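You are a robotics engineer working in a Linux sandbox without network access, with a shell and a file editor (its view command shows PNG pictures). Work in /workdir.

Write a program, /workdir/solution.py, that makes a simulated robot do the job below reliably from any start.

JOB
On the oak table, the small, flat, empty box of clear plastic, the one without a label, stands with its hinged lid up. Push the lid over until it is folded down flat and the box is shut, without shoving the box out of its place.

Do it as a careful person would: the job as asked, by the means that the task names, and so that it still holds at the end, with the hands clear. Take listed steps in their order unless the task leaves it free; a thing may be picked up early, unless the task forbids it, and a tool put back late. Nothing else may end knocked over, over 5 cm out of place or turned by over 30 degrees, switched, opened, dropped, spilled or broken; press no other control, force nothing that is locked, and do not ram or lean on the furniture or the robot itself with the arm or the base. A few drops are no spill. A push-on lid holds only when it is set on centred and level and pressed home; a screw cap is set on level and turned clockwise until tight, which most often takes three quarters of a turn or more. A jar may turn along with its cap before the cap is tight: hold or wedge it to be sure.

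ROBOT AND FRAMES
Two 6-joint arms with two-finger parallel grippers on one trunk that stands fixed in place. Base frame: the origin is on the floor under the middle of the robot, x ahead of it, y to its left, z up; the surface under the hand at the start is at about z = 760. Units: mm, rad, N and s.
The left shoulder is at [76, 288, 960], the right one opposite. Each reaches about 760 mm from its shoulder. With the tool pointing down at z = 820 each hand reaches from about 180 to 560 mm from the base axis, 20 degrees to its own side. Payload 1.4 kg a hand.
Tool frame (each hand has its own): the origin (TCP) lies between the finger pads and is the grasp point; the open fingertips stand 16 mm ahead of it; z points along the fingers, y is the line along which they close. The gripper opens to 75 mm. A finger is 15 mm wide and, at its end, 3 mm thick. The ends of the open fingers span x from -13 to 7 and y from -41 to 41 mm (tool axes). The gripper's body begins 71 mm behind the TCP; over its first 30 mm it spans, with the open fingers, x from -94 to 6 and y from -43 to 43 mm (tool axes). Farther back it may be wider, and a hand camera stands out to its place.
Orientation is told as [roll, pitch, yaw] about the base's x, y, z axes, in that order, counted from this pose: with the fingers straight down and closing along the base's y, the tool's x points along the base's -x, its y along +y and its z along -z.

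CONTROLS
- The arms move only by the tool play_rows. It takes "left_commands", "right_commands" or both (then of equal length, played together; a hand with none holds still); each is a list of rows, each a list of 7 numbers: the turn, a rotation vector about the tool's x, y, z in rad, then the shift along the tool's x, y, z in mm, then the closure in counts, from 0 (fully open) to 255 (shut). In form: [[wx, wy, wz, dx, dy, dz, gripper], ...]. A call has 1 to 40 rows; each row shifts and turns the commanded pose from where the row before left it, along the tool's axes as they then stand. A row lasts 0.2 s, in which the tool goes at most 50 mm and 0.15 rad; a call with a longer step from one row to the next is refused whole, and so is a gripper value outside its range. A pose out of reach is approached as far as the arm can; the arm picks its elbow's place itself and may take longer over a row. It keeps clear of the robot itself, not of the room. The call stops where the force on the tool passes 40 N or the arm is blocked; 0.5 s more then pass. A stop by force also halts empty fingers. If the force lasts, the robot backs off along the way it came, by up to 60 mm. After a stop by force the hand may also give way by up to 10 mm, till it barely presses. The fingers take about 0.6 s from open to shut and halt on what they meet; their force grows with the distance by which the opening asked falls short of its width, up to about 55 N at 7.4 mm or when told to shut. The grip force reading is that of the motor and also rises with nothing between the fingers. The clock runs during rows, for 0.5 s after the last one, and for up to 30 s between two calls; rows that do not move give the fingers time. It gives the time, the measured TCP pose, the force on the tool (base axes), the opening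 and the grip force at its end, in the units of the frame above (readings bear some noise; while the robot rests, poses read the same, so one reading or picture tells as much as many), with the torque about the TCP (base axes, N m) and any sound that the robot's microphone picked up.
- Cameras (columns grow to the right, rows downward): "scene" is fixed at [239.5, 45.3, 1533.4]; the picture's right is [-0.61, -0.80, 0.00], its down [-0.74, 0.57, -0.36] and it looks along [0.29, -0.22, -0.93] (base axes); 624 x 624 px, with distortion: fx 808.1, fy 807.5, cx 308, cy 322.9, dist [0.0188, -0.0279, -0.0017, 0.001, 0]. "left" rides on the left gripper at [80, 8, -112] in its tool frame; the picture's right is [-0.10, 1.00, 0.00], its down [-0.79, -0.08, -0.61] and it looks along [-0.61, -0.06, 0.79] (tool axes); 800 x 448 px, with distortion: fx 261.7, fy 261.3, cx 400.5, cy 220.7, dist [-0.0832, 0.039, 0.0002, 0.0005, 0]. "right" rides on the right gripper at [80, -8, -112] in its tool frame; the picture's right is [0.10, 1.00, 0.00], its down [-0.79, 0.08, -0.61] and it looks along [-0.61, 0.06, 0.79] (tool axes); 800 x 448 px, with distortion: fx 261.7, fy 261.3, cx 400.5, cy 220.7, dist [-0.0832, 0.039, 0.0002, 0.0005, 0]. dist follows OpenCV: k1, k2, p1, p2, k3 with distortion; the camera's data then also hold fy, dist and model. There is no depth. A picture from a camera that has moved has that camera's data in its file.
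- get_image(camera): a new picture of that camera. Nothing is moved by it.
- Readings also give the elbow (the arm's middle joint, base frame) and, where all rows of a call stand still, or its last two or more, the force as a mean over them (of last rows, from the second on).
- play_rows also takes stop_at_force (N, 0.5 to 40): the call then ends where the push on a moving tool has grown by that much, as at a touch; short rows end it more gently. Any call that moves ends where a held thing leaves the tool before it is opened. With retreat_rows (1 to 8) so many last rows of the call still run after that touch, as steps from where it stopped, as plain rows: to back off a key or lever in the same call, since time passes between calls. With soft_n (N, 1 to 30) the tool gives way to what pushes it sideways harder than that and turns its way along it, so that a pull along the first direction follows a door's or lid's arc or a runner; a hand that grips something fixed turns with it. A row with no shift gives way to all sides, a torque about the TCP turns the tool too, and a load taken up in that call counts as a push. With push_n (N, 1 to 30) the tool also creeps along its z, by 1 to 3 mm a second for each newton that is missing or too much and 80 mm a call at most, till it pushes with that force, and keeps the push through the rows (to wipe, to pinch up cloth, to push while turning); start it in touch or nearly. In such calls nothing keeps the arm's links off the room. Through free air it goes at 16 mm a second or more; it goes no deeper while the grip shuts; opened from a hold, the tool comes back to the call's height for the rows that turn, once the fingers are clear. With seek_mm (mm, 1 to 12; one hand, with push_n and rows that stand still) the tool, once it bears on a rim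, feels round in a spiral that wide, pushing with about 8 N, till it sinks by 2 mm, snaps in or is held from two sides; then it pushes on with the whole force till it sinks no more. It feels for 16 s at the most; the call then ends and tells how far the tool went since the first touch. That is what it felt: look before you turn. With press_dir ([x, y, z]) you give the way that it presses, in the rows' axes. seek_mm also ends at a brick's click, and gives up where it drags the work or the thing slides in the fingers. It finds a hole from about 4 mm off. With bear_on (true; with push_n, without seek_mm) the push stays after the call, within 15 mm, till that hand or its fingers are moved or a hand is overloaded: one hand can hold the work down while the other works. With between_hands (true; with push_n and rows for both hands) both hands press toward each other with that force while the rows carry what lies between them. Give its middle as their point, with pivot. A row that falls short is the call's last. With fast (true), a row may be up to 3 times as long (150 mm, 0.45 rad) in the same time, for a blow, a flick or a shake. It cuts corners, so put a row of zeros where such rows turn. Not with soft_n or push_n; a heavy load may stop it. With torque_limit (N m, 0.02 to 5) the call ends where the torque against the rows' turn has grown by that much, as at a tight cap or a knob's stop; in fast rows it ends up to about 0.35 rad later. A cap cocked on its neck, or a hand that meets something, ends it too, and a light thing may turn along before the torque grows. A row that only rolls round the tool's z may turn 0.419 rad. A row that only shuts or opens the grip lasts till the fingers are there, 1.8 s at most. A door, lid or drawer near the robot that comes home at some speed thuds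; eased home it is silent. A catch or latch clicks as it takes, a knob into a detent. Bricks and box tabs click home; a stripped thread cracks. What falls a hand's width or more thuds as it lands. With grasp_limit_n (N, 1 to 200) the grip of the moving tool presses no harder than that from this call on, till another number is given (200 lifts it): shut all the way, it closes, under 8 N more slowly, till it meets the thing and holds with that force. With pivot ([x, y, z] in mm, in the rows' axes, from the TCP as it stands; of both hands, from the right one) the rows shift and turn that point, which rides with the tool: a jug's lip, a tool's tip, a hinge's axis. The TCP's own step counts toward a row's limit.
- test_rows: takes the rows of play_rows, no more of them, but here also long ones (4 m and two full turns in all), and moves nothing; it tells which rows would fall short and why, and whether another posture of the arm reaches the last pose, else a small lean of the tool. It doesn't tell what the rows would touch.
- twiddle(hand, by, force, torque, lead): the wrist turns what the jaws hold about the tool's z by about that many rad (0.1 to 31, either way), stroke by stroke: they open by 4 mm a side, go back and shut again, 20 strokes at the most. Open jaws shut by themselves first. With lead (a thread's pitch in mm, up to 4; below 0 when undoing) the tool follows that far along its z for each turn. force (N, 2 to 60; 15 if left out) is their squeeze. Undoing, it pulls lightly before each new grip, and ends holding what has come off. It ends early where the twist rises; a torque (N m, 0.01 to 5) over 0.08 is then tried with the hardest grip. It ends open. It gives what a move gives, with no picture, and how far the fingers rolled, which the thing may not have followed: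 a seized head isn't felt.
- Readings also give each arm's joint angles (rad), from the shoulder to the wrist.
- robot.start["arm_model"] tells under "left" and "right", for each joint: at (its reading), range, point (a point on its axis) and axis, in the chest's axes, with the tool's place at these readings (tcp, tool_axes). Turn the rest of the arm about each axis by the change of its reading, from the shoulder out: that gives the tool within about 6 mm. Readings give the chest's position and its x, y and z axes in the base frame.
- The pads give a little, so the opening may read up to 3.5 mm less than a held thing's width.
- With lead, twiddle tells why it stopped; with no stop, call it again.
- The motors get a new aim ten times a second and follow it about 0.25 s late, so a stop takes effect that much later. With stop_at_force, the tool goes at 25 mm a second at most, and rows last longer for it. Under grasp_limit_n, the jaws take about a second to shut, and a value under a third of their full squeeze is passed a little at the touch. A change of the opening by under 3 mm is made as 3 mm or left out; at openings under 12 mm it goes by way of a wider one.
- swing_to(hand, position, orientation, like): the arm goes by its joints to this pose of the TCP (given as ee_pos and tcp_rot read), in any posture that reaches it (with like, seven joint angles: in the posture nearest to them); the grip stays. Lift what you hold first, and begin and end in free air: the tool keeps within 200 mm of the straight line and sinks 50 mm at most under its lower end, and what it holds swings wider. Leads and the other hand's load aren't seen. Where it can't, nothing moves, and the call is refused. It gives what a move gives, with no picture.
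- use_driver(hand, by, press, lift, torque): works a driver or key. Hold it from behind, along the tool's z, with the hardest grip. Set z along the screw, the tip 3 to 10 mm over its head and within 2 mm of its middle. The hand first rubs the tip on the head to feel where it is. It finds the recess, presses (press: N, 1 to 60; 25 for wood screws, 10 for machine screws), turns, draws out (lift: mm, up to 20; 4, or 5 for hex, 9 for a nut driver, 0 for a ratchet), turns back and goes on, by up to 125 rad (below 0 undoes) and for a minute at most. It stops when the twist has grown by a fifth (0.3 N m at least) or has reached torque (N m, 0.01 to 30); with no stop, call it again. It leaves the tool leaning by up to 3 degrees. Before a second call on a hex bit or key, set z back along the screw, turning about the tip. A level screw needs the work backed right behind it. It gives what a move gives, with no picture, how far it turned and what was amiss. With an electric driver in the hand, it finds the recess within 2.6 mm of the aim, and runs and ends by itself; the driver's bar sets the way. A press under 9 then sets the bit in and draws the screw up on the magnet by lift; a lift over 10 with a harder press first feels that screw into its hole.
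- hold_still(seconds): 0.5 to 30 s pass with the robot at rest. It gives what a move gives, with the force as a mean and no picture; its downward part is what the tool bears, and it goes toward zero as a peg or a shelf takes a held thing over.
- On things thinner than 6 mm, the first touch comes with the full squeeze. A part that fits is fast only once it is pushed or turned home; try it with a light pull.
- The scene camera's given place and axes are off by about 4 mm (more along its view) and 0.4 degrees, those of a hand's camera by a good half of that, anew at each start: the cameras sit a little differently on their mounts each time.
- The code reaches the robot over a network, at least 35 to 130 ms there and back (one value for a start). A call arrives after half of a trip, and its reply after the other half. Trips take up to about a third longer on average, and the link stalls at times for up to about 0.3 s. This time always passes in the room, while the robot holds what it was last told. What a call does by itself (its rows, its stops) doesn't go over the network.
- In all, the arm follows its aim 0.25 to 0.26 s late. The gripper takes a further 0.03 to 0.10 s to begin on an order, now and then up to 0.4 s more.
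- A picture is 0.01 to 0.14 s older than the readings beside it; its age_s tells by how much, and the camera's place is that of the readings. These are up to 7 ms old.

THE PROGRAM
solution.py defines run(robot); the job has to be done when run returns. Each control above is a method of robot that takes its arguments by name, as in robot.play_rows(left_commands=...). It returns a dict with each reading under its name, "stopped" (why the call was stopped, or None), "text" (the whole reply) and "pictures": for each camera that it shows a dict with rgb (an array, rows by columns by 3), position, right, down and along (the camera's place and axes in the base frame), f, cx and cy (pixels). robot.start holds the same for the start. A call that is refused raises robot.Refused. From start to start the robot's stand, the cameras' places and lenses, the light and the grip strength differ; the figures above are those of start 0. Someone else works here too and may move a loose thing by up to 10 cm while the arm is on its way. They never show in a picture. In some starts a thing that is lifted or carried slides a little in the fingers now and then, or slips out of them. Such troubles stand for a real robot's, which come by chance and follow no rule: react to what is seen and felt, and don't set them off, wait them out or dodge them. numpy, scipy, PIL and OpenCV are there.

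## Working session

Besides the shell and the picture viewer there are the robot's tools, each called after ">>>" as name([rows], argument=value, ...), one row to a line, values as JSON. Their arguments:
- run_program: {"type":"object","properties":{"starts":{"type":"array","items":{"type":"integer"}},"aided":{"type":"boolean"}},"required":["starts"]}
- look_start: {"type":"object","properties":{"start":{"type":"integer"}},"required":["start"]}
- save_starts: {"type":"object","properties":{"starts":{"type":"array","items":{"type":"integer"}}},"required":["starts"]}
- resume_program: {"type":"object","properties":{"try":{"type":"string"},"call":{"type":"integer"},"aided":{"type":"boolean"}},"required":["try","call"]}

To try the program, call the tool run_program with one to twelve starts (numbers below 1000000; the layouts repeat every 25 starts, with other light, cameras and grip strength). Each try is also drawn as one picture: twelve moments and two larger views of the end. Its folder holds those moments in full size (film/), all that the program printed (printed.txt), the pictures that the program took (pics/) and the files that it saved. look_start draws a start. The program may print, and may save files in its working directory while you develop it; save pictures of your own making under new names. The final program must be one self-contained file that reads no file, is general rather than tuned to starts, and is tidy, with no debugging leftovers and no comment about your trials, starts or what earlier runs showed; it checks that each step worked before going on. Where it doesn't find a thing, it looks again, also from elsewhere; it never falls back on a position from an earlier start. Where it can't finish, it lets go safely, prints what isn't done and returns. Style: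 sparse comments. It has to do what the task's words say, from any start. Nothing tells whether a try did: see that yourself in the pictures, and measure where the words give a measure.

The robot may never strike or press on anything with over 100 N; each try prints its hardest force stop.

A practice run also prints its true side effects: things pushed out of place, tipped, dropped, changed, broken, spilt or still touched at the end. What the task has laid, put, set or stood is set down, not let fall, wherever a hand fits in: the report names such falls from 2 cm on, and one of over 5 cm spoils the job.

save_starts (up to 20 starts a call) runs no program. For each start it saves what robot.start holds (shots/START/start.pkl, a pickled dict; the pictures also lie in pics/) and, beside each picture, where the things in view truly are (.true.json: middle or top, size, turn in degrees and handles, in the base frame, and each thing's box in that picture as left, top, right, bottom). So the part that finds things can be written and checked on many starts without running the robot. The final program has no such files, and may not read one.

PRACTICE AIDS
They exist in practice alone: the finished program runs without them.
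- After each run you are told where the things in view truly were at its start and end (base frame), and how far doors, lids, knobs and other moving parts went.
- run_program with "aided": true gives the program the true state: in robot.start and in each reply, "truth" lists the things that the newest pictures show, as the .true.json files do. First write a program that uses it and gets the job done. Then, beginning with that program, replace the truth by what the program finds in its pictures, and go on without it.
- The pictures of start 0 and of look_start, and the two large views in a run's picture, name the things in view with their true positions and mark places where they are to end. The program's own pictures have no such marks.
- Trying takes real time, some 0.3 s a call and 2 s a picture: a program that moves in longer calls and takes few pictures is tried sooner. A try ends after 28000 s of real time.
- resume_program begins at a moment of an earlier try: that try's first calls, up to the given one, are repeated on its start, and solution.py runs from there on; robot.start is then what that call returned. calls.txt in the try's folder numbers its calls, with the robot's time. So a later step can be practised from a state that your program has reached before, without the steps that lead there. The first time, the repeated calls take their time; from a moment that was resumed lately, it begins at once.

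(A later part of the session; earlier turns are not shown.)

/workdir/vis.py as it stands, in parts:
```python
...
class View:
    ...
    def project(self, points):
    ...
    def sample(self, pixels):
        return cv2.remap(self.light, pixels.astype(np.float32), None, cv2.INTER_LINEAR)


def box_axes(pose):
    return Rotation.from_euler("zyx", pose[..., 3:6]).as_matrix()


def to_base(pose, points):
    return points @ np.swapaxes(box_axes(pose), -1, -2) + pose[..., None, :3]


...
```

View /workdir/m1.png

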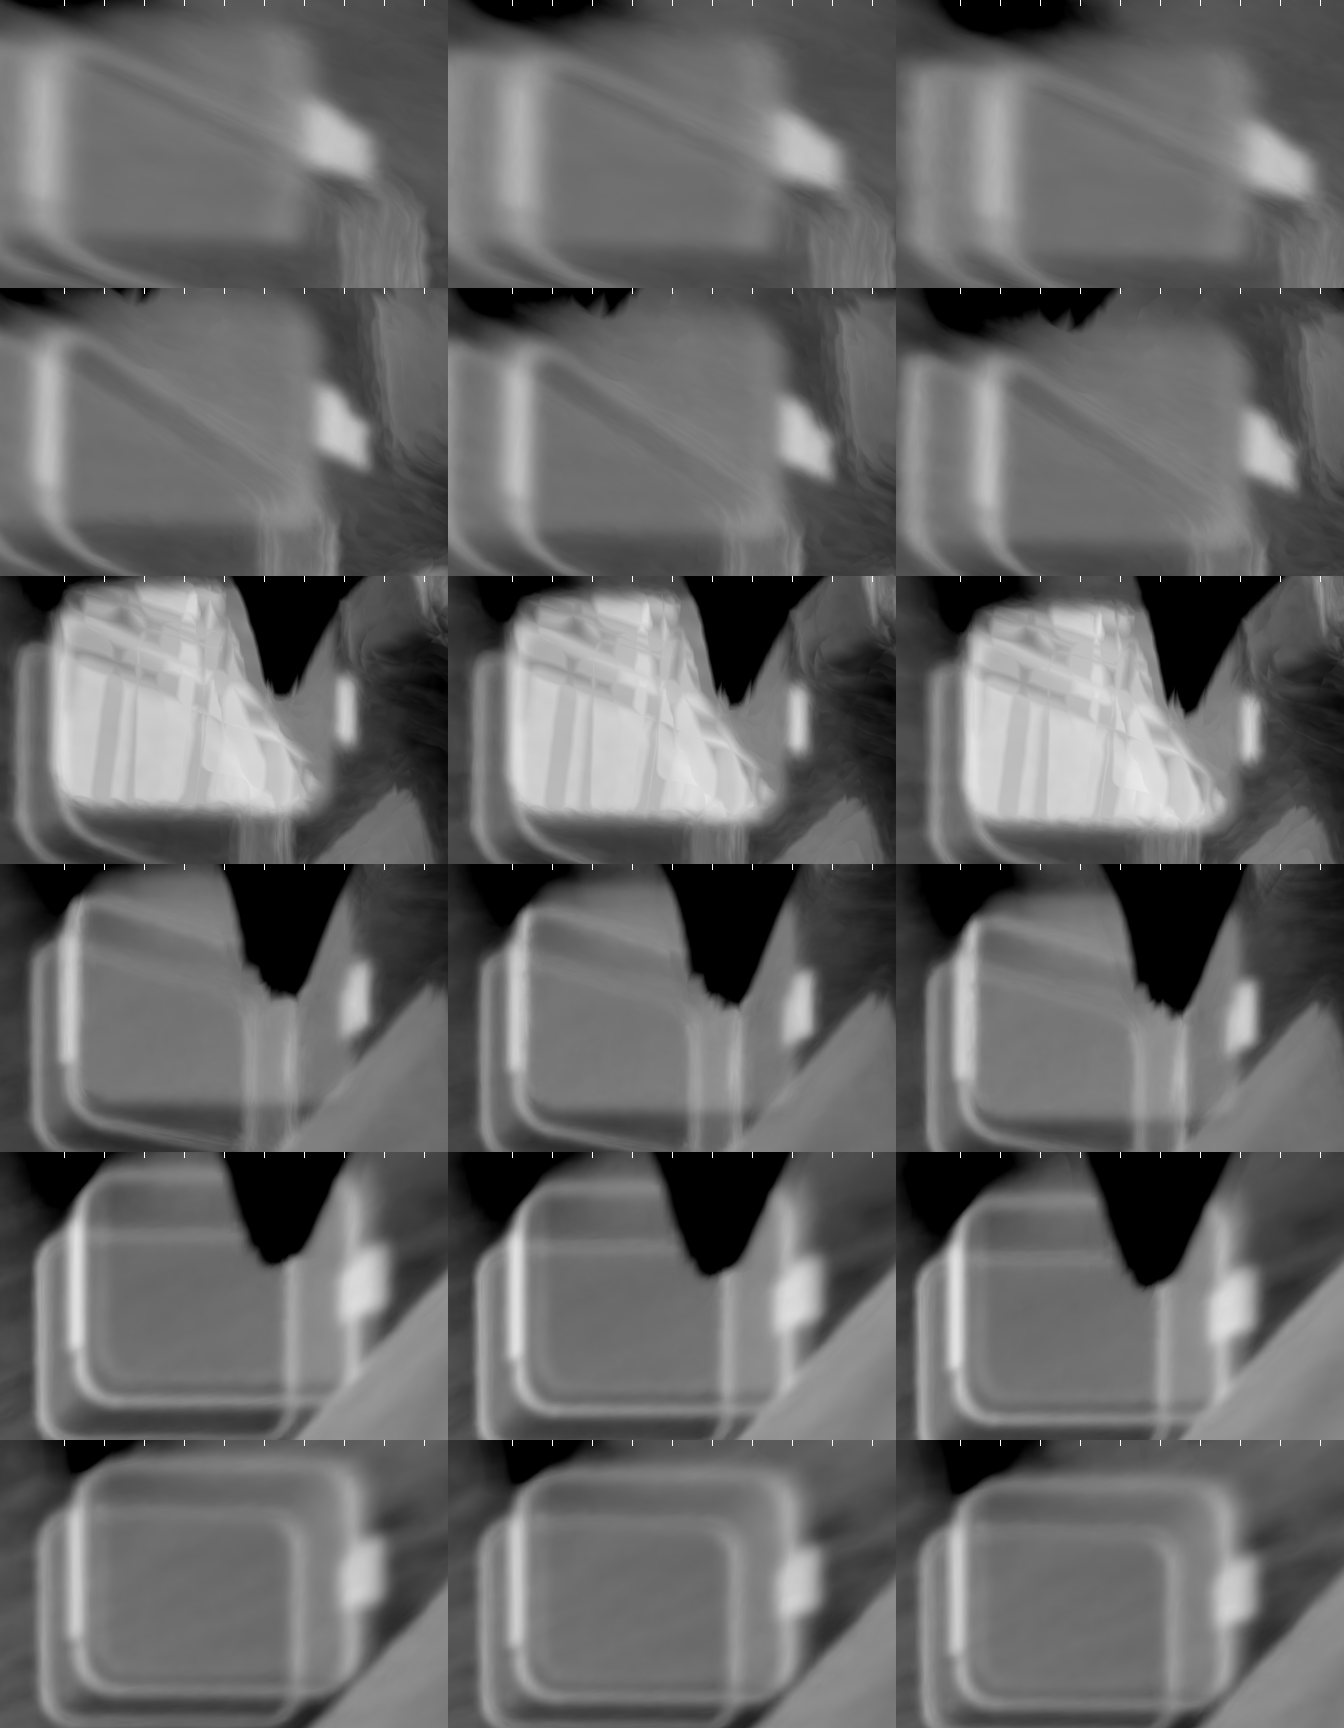

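View /workdir/m2.png

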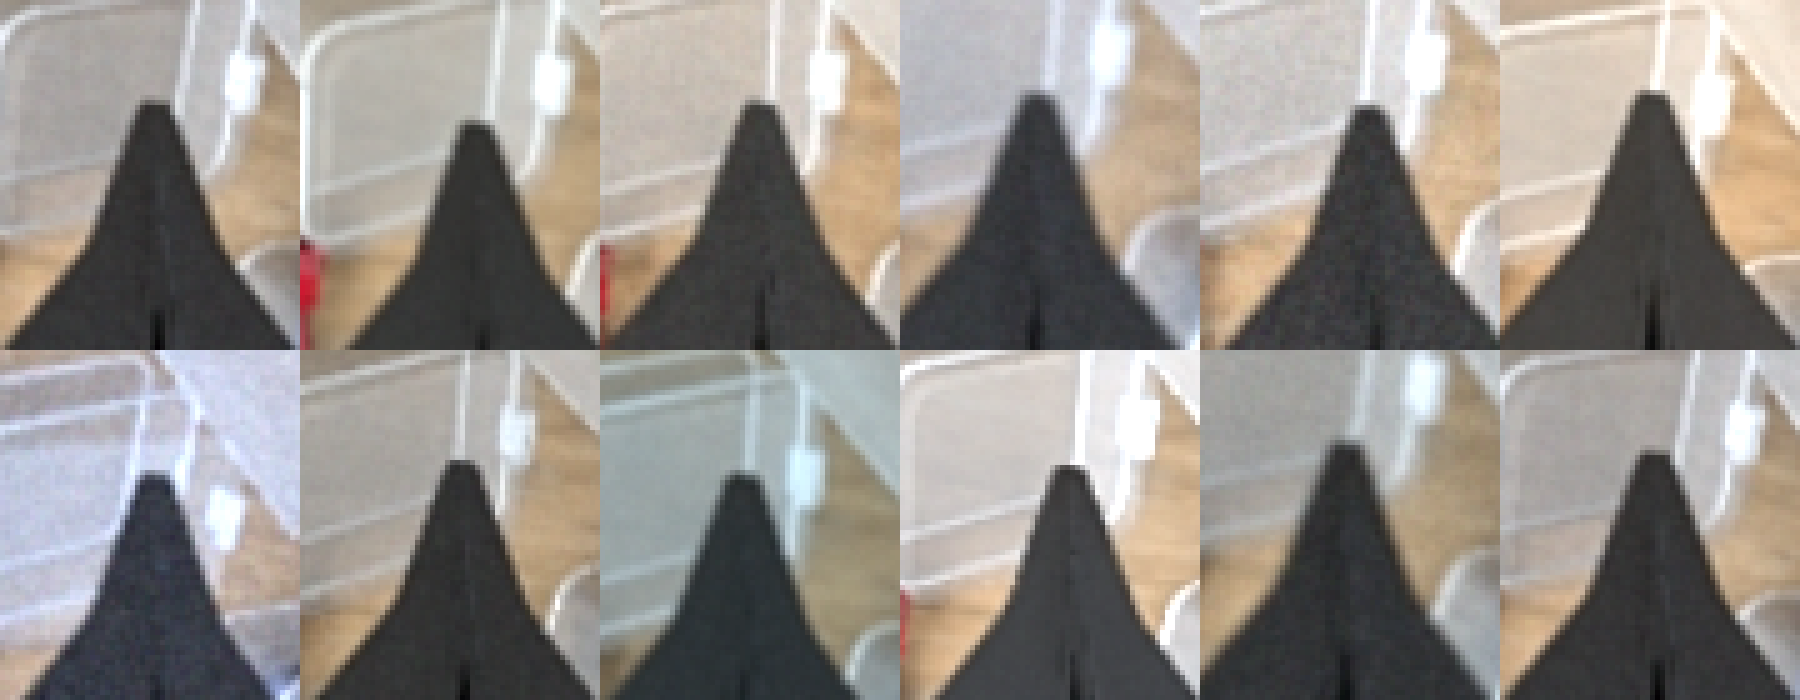

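```bash
cd /workdir; cat >> vis.py <<'E'


HINGE=np.array([-18.0,0,11.0]); TAB=36.0
ANGLES=np.arange(-10,171,1.0)
def tab_profile(view,pose):
    a=np.radians(ANGLES)
    tabs=HINGE+TAB*np.stack([np.cos(a),0*a,np.sin(a)],-1)
    px=view.project(to_base(pose,tabs))
    long=view.project(to_base(pose,tabs+[0,1,0]))-px
    depth=(to_base(pose,tabs)-view.position)@view.axes[2]
    short=long[:,::-1]*[1,-1]/np.linalg.norm(long,axis=1,keepdims=True)*(view.focal[0]/depth)[:,None]
    def patch(ls,ss):
        l,s=(g.ravel()[:,None,None] for g in np.meshgrid(ls,ss))
        return view.sample(px+l*long+s*short).mean(0)
    span,thick=np.linspace(-2.5,2.5,5),np.linspace(-1,1,3)
    inside=patch(span,thick)
    round_=np.array([patch(span,[s*3.5,s*4.5]) for s in(-1,1)]+[patch([s*6,s*7.5],thick) for s in(-1,1)])
    contrast=inside-0.75*round_.max(0)-0.25*np.median(round_,0)
    return contrast
E
cat > t5.py <<'E'
from vis import *
import pickle
np.set_printoptions(precision=2,suppress=True,linewidth=200)
D=[d for d in pickle.load(open('fits.pkl','rb'))]
from scipy.ndimage import gaussian_filter1d as G
for d in D:
    v=View(d[2]); p=d[3]
    c=G(tab_profile(v,p),1.5); c2=G(tab_profile(v,p+[0,0,0,np.pi,0,0]),1.5)
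    far=np.abs(ANGLES-d[5])>15
    ta=np.array([[.0989,.9951,0],[-.79,.08,-.61],[-.61,.06,.79]])
    tip=v.position+(ta@(np.array([7,0,16])-[80,-8,-112]))@v.axes
    tb=(tip-p[:3])@box_axes(p)-HINGE
    print(d[0],d[1],'true %.1f est %.0f c %.2f other %.2f flipped %.0f %.2f'%(d[5],ANGLES[c.argmax()],c.max(),c[far].max(),ANGLES[c2.argmax()],c2.max()),tb)
E
python3 t5.py
```

```text
1 1 true 90.0 est 89 c 0.22 other 0.04 flipped 86 0.04 [-31.94  12.09 111.06]
1 2 true 90.0 est 89 c 0.24 other 0.07 flipped -2 0.02 [-23.56  11.7   69.31]
1 3 true 90.0 est 89 c 0.25 other 0.03 flipped 2 0.02 [-18.84  11.74  46.98]
1 4 true 90.0 est -4 c 0.05 other 0.05 flipped 37 0.03 [-1.28 12.76 43.3 ]
1 5 true 90.0 est 89 c 0.25 other 0.08 flipped -2 0.03 [14.01 13.63 38.49]
1 6 true 90.0 est 90 c 0.24 other 0.06 flipped -3 0.03 [22.67 13.76 28.93]
1 7 true 88.5 est -4 c 0.07 other 0.07 flipped -2 0.03 [22.76 13.58 25.3 ]
1 8 true 81.3 est -4 c 0.07 other 0.07 flipped -3 0.03 [26.94 13.76 24.22]
1 9 true 38.1 est -2 c 0.07 other 0.07 flipped 75 0.02 [25.07 13.77 23.03]
1 10 true 48.3 est 77 c 0.08 other 0.08 flipped -10 0.03 [10.74 12.96 47.22]
2 1 true 90.0 est 90 c 0.23 other 0.03 flipped 78 0.03 [-37.57   3.38  90.07]
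2 2 true 90.0 est 89 c 0.22 other 0.05 flipped 3 0.03 [-25.81   2.92  51.01]
2 3 true 90.0 est 90 c 0.26 other 0.04 flipped 101 0.11 [-21.25   2.11  27.44]
2 4 true 87.5 est 88 c 0.25 other 0.06 flipped 114 0.07 [-3.44  2.4  24.74]
2 5 true 52.2 est 53 c 0.19 other 0.10 flipped 118 0.09 [11.82  1.93 19.3 ]
2 6 true 18.4 est 18 c 0.26 other 0.15 flipped 4 0.10 [20.19  2.58 10.12]
2 7 true -0.0 est -1 c 0.26 other 0.20 flipped 58 0.13 [19.68  2.68  4.95]
2 8 true -0.0 est -1 c 0.25 other 0.16 flipped 57 0.14 [20.02  2.72  4.73]
2 9 true -0.0 est -1 c 0.26 other 0.06 flipped 55 0.10 [20.37  2.41  4.08]
2 10 true -0.0 est -1 c 0.24 other 0.04 flipped 54 0.04 [ 7.56  3.78 29.04]
3 1 true 90.0 est 90 c 0.22 other 0.05 flipped 0 0.03 [-39.51   6.06  95.26]
3 2 true 90.0 est 90 c 0.25 other 0.04 flipped 2 0.02 [-29.18   5.06  58.46]
3 3 true 90.0 est 90 c 0.26 other 0.05 flipped 108 0.07 [-23.93   3.76  33.47]
3 4 true 86.5 est 87 c 0.36 other 0.08 flipped 38 0.02 [-5.47  4.22 31.57]
3 5 true 58.2 est 60 c 0.30 other -0.03 flipped 59 0.25 [ 9.59  3.79 27.6 ]
3 6 true 29.3 est 28 c 0.27 other 0.07 flipped -1 0.05 [17.82  3.79 16.42]
3 7 true 20.1 est 20 c 0.30 other 0.13 flipped 125 0.07 [17.42  4.37 12.09]
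3 8 true 7.6 est 62 c 0.18 other 0.18 flipped 59 0.13 [17.91  4.36  7.88]
3 9 true -0.0 est -1 c 0.23 other 0.22 flipped 58 0.15 [18.12  4.18  5.17]
3 10 true -0.0 est -1 c 0.24 other 0.01 flipped 0 0.04 [ 6.35  5.92 37.49]
4 1 true 90.0 est 89 c 0.24 other 0.04 flipped 82 0.06 [-35.64   2.48 100.1 ]
4 2 true 90.0 est 91 c 0.21 other 0.05 flipped -1 0.02 [-26.3    3.34  60.7 ]
4 3 true 90.0 est 90 c 0.25 other 0.04 flipped 2 0.02 [-22.7    2.81  38.88]
4 4 true 85.8 est 85 c 0.32 other 0.05 flipped -2 0.03 [-3.78  3.74 35.22]
4 5 true 58.2 est 60 c 0.41 other 0.12 flipped 60 0.35 [10.56  3.55 31.48]
4 6 true 30.4 est 30 c 0.27 other 0.06 flipped 4 0.10 [19.88  3.93 20.66]
4 7 true 26.2 est 26 c 0.25 other 0.09 flipped 3 0.10 [19.59  3.83 18.54]
4 8 true 6.5 est 4 c 0.18 other 0.02 flipped 31 0.06 [19.54  3.96 11.41]
4 9 true -0.0 est 0 c 0.24 other -0.02 flipped 28 0.06 [20.05  3.34  8.19]
4 10 true -0.0 est 0 c 0.22 other 0.03 flipped 62 0.04 [ 8.71  2.87 37.52]
5 1 true 90.0 est 90 c 0.23 other 0.03 flipped 0 0.03 [-28.62  -0.99  89.03]
5 2 true 90.0 est 89 c 0.23 other 0.06 flipped 3 0.02 [-18.38  -0.69  53.43]
5 3 true 90.0 est 90 c 0.27 other 0.05 flipped 108 0.06 [-16.81  -1.07  25.53]
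5 4 true 81.0 est 81 c 0.27 other 0.06 flipped -1 0.03 [ 2.26 -1.44 26.03]
5 5 true 46.3 est 47 c 0.24 other 0.05 flipped 9 0.04 [16.35 -1.29 22.21]
5 6 true 12.9 est 14 c 0.22 other 0.11 flipped 64 0.09 [26.75 -1.78 10.2 ]
5 7 true 5.7 est 2 c 0.19 other 0.02 flipped 63 0.09 [26.11 -1.7   7.23]
5 8 true -0.0 est -1 c 0.22 other 0.10 flipped 61 0.11 [25.67 -1.91  5.07]
5 9 true -0.0 est -1 c 0.21 other 0.20 flipped 59 0.14 [25.92 -1.9   4.76]
5 10 true -0.0 est -1 c 0.21 other 0.02 flipped 0 0.04 [14.52 -1.02 31.61]
6 1 true 90.0 est 90 c 0.24 other 0.06 flipped -1 0.04 [-34.4    2.5   96.66]
6 2 true 90.0 est 89 c 0.25 other 0.06 flipped -2 0.02 [-23.02   3.08  59.24]
6 3 true 90.0 est 91 c 0.27 other 0.06 flipped 132 0.04 [-21.05   2.5   32.92]
6 4 true 79.5 est 81 c 0.29 other 0.07 flipped -2 0.01 [-1.26  1.86 29.92]
6 5 true 48.9 est 51 c 0.14 other -0.02 flipped 6 0.02 [13.83  1.   23.82]
6 6 true 23.2 est 22 c 0.28 other 0.07 flipped 64 0.14 [21.27  1.09 15.39]
6 7 true 14.3 est 15 c 0.29 other 0.07 flipped 64 0.15 [21.56  1.38 11.72]
6 8 true -0.0 est 0 c 0.24 other 0.14 flipped 62 0.15 [22.39  1.2   5.65]
6 9 true -0.0 est -1 c 0.24 other 0.23 flipped 61 0.19 [22.76  0.86  5.14]
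6 10 true -0.0 est 0 c 0.23 other 0.03 flipped 0 0.04 [12.19  2.68 36.43]
7 1 true 90.0 est 89 c 0.23 other 0.05 flipped 80 0.02 [-34.21   5.96  93.88]
7 2 true 90.0 est 90 c 0.24 other 0.05 flipped -2 0.02 [-24.01   5.52  53.27]
7 3 true 90.0 est 90 c 0.29 other 0.04 flipped 128 0.03 [-17.6    5.09  33.79]
7 4 true 81.7 est 83 c 0.32 other 0.06 flipped 2 0.03 [-1.76  6.14 27.79]
7 5 true 50.0 est 52 c 0.20 other 0.04 flipped 58 0.06 [11.76  5.84 23.54]
7 6 true 17.5 est 18 c 0.28 other 0.10 flipped 65 0.07 [21.4   6.18 13.06]
7 7 true 7.5 est 8 c 0.14 other 0.07 flipped 65 0.09 [21.94  6.    9.96]
7 8 true -0.0 est -1 c 0.25 other 0.11 flipped 64 0.11 [22.35  5.84  7.08]
7 9 true -0.0 est -1 c 0.24 other 0.10 flipped 64 0.08 [22.39  5.85  6.99]
7 10 true -0.0 est 0 c 0.23 other 0.06 flipped 62 0.03 [11.46  4.9  32.76]
8 1 true 90.0 est 90 c 0.23 other 0.01 flipped -1 0.02 [-33.88  12.83 105.07]
8 2 true 90.0 est 89 c 0.26 other 0.05 flipped 3 0.02 [-23.72  13.98  67.87]
8 3 true 90.0 est 90 c 0.27 other 0.05 flipped 106 0.03 [-21.56  13.36  39.81]
8 4 true 90.0 est 75 c 0.07 other 0.07 flipped 115 0.05 [-4.48 13.73 38.98]
8 5 true 64.1 est 41 c 0.07 other 0.07 flipped 69 0.04 [11.23 13.72 33.95]
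8 6 true 40.9 est 35 c 0.11 other 0.04 flipped 128 0.06 [19.86 13.54 23.06]
8 7 true 33.0 est 34 c 0.38 other 0.12 flipped 129 0.07 [18.66 13.38 17.52]
8 8 true 22.8 est 22 c 0.27 other 0.08 flipped 6 0.07 [19.35 13.5  13.21]
8 9 true 13.4 est 13 c 0.29 other 0.08 flipped 141 0.06 [20.25 13.71 10.35]
8 10 true 7.9 est 8 c 0.13 other 0.05 flipped 2 0.02 [ 7.33 14.1  43.54]
9 1 true 90.0 est 90 c 0.23 other 0.06 flipped -3 0.02 [-33.68   8.16  96.72]
9 2 true 90.0 est 90 c 0.25 other 0.06 flipped -2 0.02 [-22.85   6.24  57.53]
9 3 true 90.0 est 90 c 0.27 other 0.06 flipped 119 0.06 [-18.1    5.18  34.75]
9 4 true 81.7 est 82 c 0.37 other 0.08 flipped 41 0.03 [-1.66  5.95 32.62]
9 5 true 54.3 est 56 c 0.32 other -0.03 flipped 61 0.19 [12.25  5.12 28.98]
9 6 true 28.2 est 29 c 0.38 other 0.08 flipped 67 0.08 [21.86  5.08 19.13]
9 7 true 18.5 est 18 c 0.27 other 0.07 flipped 64 0.17 [21.39  5.18 14.13]
9 8 true -0.0 est 56 c 0.21 other 0.21 flipped 62 0.17 [21.81  5.18  8.54]
9 9 true -0.0 est 57 c 0.23 other 0.23 flipped 62 0.14 [22.32  4.97  6.71]
9 10 true -0.0 est 0 c 0.22 other 0.02 flipped 1 0.04 [11.54  7.08 39.19]
10 1 true 90.0 est 87 c 0.24 other 0.05 flipped 84 0.05 [-31.23   4.54 101.58]
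10 2 true 90.0 est 90 c 0.26 other 0.04 flipped 2 0.02 [-22.12   5.68  58.33]
10 3 true 90.0 est 90 c 0.29 other 0.06 flipped 3 0.02 [-16.35   5.89  37.72]
10 4 true 86.3 est 84 c 0.42 other 0.06 flipped 0 0.02 [ 0.12  7.02 33.55]
10 5 true 59.4 est 58 c 0.45 other 0.02 flipped 61 0.33 [14.95  7.92 29.46]
10 6 true 34.1 est 33 c 0.43 other 0.09 flipped 41 0.04 [24.17  7.83 18.69]
10 7 true 26.6 est 26 c 0.28 other 0.10 flipped 0 0.05 [22.66  7.7  14.6 ]
10 8 true 16.6 est 17 c 0.30 other 0.08 flipped 62 0.09 [23.78  7.72 10.64]
10 9 true -0.0 est -1 c 0.24 other 0.11 flipped 61 0.11 [24.9   7.31  4.83]
10 10 true -0.0 est 0 c 0.22 other 0.03 flipped 66 0.05 [13.43  6.86 37.65]
11 1 true 90.0 est 90 c 0.24 other 0.05 flipped 80 0.05 [-38.52   4.    95.21]
11 2 true 90.0 est 90 c 0.24 other 0.06 flipped 2 0.01 [-27.62   4.59  56.76]
11 3 true 90.0 est 89 c 0.28 other 0.05 flipped 2 0.03 [-21.65   3.53  34.25]
11 4 true 86.0 est 87 c 0.31 other 0.08 flipped -1 0.03 [-4.67  2.92 29.92]
11 5 true 56.1 est 57 c 0.22 other -0.03 flipped 60 0.17 [10.25  2.77 26.08]
11 6 true 28.9 est 29 c 0.30 other 0.08 flipped 39 0.05 [19.39  2.7  17.2 ]
11 7 true 15.3 est 16 c 0.32 other 0.16 flipped 123 0.05 [18.52  2.83 11.21]
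11 8 true -0.0 est -1 c 0.25 other 0.10 flipped 118 0.08 [20.15  2.53  6.7 ]
11 9 true -0.0 est -1 c 0.24 other 0.16 flipped 118 0.09 [20.02  2.83  6.03]
11 10 true -0.0 est 0 c 0.26 other 0.02 flipped 0 0.03 [ 8.55  3.62 35.85]
12 1 true 90.0 est 91 c 0.18 other 0.06 flipped -2 0.03 [-35.2    3.8   91.12]
12 2 true 90.0 est 89 c 0.23 other 0.04 flipped 2 0.02 [-25.06   0.76  54.99]
12 3 true 90.0 est 90 c 0.26 other 0.04 flipped 106 0.07 [-18.14  -0.89  31.21]
12 4 true 85.9 est 86 c 0.26 other 0.06 flipped 40 0.07 [-0.82 -2.63 29.55]
12 5 true 53.7 est 54 c 0.22 other 0.06 flipped 61 0.09 [13.94 -3.05 23.93]
12 6 true 26.2 est 25 c 0.28 other 0.10 flipped -1 0.06 [22.55 -3.99 14.22]
12 7 true 16.5 est 16 c 0.26 other 0.18 flipped 119 0.08 [21.98 -3.64 10.2 ]
12 8 true -0.0 est -1 c 0.25 other 0.14 flipped 119 0.05 [22.15 -3.44  5.02]
12 9 true -0.0 est -1 c 0.24 other 0.21 flipped 120 0.04 [23.61 -3.57  5.28]
12 10 true -0.0 est -1 c 0.24 other 0.01 flipped 0 0.03 [12.08 -1.04 36.13]
```

>>> save_starts(starts=[40,41,42,43,44,45,46,47,48,49,50,51,52,53,54,55,56,57,58,59])

```text
shots/40: start.pkl, pics/000_scene.true.json, pics/000_right.true.json, pics/000_left.true.json
shots/41: start.pkl, pics/000_scene.true.json, pics/000_right.true.json, pics/000_left.true.json
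shots/42: start.pkl, pics/000_scene.true.json, pics/000_right.true.json, pics/000_left.true.json
shots/43: start.pkl, pics/000_scene.true.json, pics/000_right.true.json, pics/000_left.true.json
shots/44: start.pkl, pics/000_scene.true.json, pics/000_right.true.json, pics/000_left.true.json
shots/45: start.pkl, pics/000_scene.true.json, pics/000_right.true.json, pics/000_left.true.json
shots/46: start.pkl, pics/000_scene.true.json, pics/000_right.true.json, pics/000_left.true.json
shots/47: start.pkl, pics/000_scene.true.json, pics/000_right.true.json, pics/000_left.true.json
shots/48: start.pkl, pics/000_scene.true.json, pics/000_right.true.json, pics/000_left.true.json
shots/49: start.pkl, pics/000_scene.true.json, pics/000_right.true.json, pics/000_left.true.json
shots/50: start.pkl, pics/000_scene.true.json, pics/000_right.true.json, pics/000_left.true.json
shots/51: start.pkl, pics/000_scene.true.json, pics/000_right.true.json, pics/000_left.true.json
shots/52: start.pkl, pics/000_scene.true.json, pics/000_right.true.json, pics/000_left.true.json
shots/53: start.pkl, pics/000_scene.true.json, pics/000_right.true.json, pics/000_left.true.json
shots/54: start.pkl, pics/000_scene.true.json, pics/000_right.true.json, pics/000_left.true.json
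shots/55: start.pkl, pics/000_scene.true.json, pics/000_right.true.json, pics/000_left.true.json
shots/56: start.pkl, pics/000_scene.true.json, pics/000_right.true.json, pics/000_left.true.json
shots/57: start.pkl, pics/000_scene.true.json, pics/000_right.true.json, pics/000_left.true.json
shots/58: start.pkl, pics/000_scene.true.json, pics/000_right.true.json, pics/000_left.true.json
shots/59: start.pkl, pics/000_scene.true.json, pics/000_right.true.json, pics/000_left.true.json
```

>>> save_starts(starts=[60,61,62,63,64,65,66,67,68,69,70,71,72,73,74,75,76,77,78,79])

```text
shots/60: start.pkl, pics/000_scene.true.json, pics/000_right.true.json, pics/000_left.true.json
shots/61: start.pkl, pics/000_scene.true.json, pics/000_right.true.json, pics/000_left.true.json
shots/62: start.pkl, pics/000_scene.true.json, pics/000_right.true.json, pics/000_left.true.json
shots/63: start.pkl, pics/000_scene.true.json, pics/000_right.true.json, pics/000_left.true.json
shots/64: start.pkl, pics/000_scene.true.json, pics/000_right.true.json, pics/000_left.true.json
shots/65: start.pkl, pics/000_scene.true.json, pics/000_right.true.json, pics/000_left.true.json
shots/66: start.pkl, pics/000_scene.true.json, pics/000_right.true.json, pics/000_left.true.json
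shots/67: start.pkl, pics/000_scene.true.json, pics/000_right.true.json, pics/000_left.true.json
shots/68: start.pkl, pics/000_scene.true.json, pics/000_right.true.json, pics/000_left.true.json
shots/69: start.pkl, pics/000_scene.true.json, pics/000_right.true.json, pics/000_left.true.json
shots/70: start.pkl, pics/000_scene.true.json, pics/000_right.true.json, pics/000_left.true.json
shots/71: start.pkl, pics/000_scene.true.json, pics/000_right.true.json, pics/000_left.true.json
shots/72: start.pkl, pics/000_scene.true.json, pics/000_right.true.json, pics/000_left.true.json
shots/73: start.pkl, pics/000_scene.true.json, pics/000_right.true.json, pics/000_left.true.json
shots/74: start.pkl, pics/000_scene.true.json, pics/000_right.true.json, pics/000_left.true.json
shots/75: start.pkl, pics/000_scene.true.json, pics/000_right.true.json, pics/000_left.true.json
shots/76: start.pkl, pics/000_scene.true.json, pics/000_right.true.json, pics/000_left.true.json
shots/77: start.pkl, pics/000_scene.true.json, pics/000_right.true.json, pics/000_left.true.json
shots/78: start.pkl, pics/000_scene.true.json, pics/000_right.true.json, pics/000_left.true.json
shots/79: start.pkl, pics/000_scene.true.json, pics/000_right.true.json, pics/000_left.true.json
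```

>>> save_starts(starts=[80,81,82,83,84,85,86,87,88,89,90,91,92,93,94,95,96,97,98,99])

```text
shots/80: start.pkl, pics/000_scene.true.json, pics/000_right.true.json, pics/000_left.true.json
shots/81: start.pkl, pics/000_scene.true.json, pics/000_right.true.json, pics/000_left.true.json
shots/82: start.pkl, pics/000_scene.true.json, pics/000_right.true.json, pics/000_left.true.json
shots/83: start.pkl, pics/000_scene.true.json, pics/000_right.true.json, pics/000_left.true.json
shots/84: start.pkl, pics/000_scene.true.json, pics/000_right.true.json, pics/000_left.true.json
shots/85: start.pkl, pics/000_scene.true.json, pics/000_right.true.json, pics/000_left.true.json
shots/86: start.pkl, pics/000_scene.true.json, pics/000_right.true.json, pics/000_left.true.json
shots/87: start.pkl, pics/000_scene.true.json, pics/000_right.true.json, pics/000_left.true.json
shots/88: start.pkl, pics/000_scene.true.json, pics/000_right.true.json, pics/000_left.true.json
shots/89: start.pkl, pics/000_scene.true.json, pics/000_right.true.json, pics/000_left.true.json
shots/90: start.pkl, pics/000_scene.true.json, pics/000_right.true.json, pics/000_left.true.json
shots/91: start.pkl, pics/000_scene.true.json, pics/000_right.true.json, pics/000_left.true.json
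shots/92: start.pkl, pics/000_scene.true.json, pics/000_right.true.json, pics/000_left.true.json
shots/93: start.pkl, pics/000_scene.true.json, pics/000_right.true.json, pics/000_left.true.json
shots/94: start.pkl, pics/000_scene.true.json, pics/000_right.true.json, pics/000_left.true.json
shots/95: start.pkl, pics/000_scene.true.json, pics/000_right.true.json, pics/000_left.true.json
shots/96: start.pkl, pics/000_scene.true.json, pics/000_right.true.json, pics/000_left.true.json
shots/97: start.pkl, pics/000_scene.true.json, pics/000_right.true.json, pics/000_left.true.json
shots/98: start.pkl, pics/000_scene.true.json, pics/000_right.true.json, pics/000_left.true.json
shots/99: start.pkl, pics/000_scene.true.json, pics/000_right.true.json, pics/000_left.true.json
```

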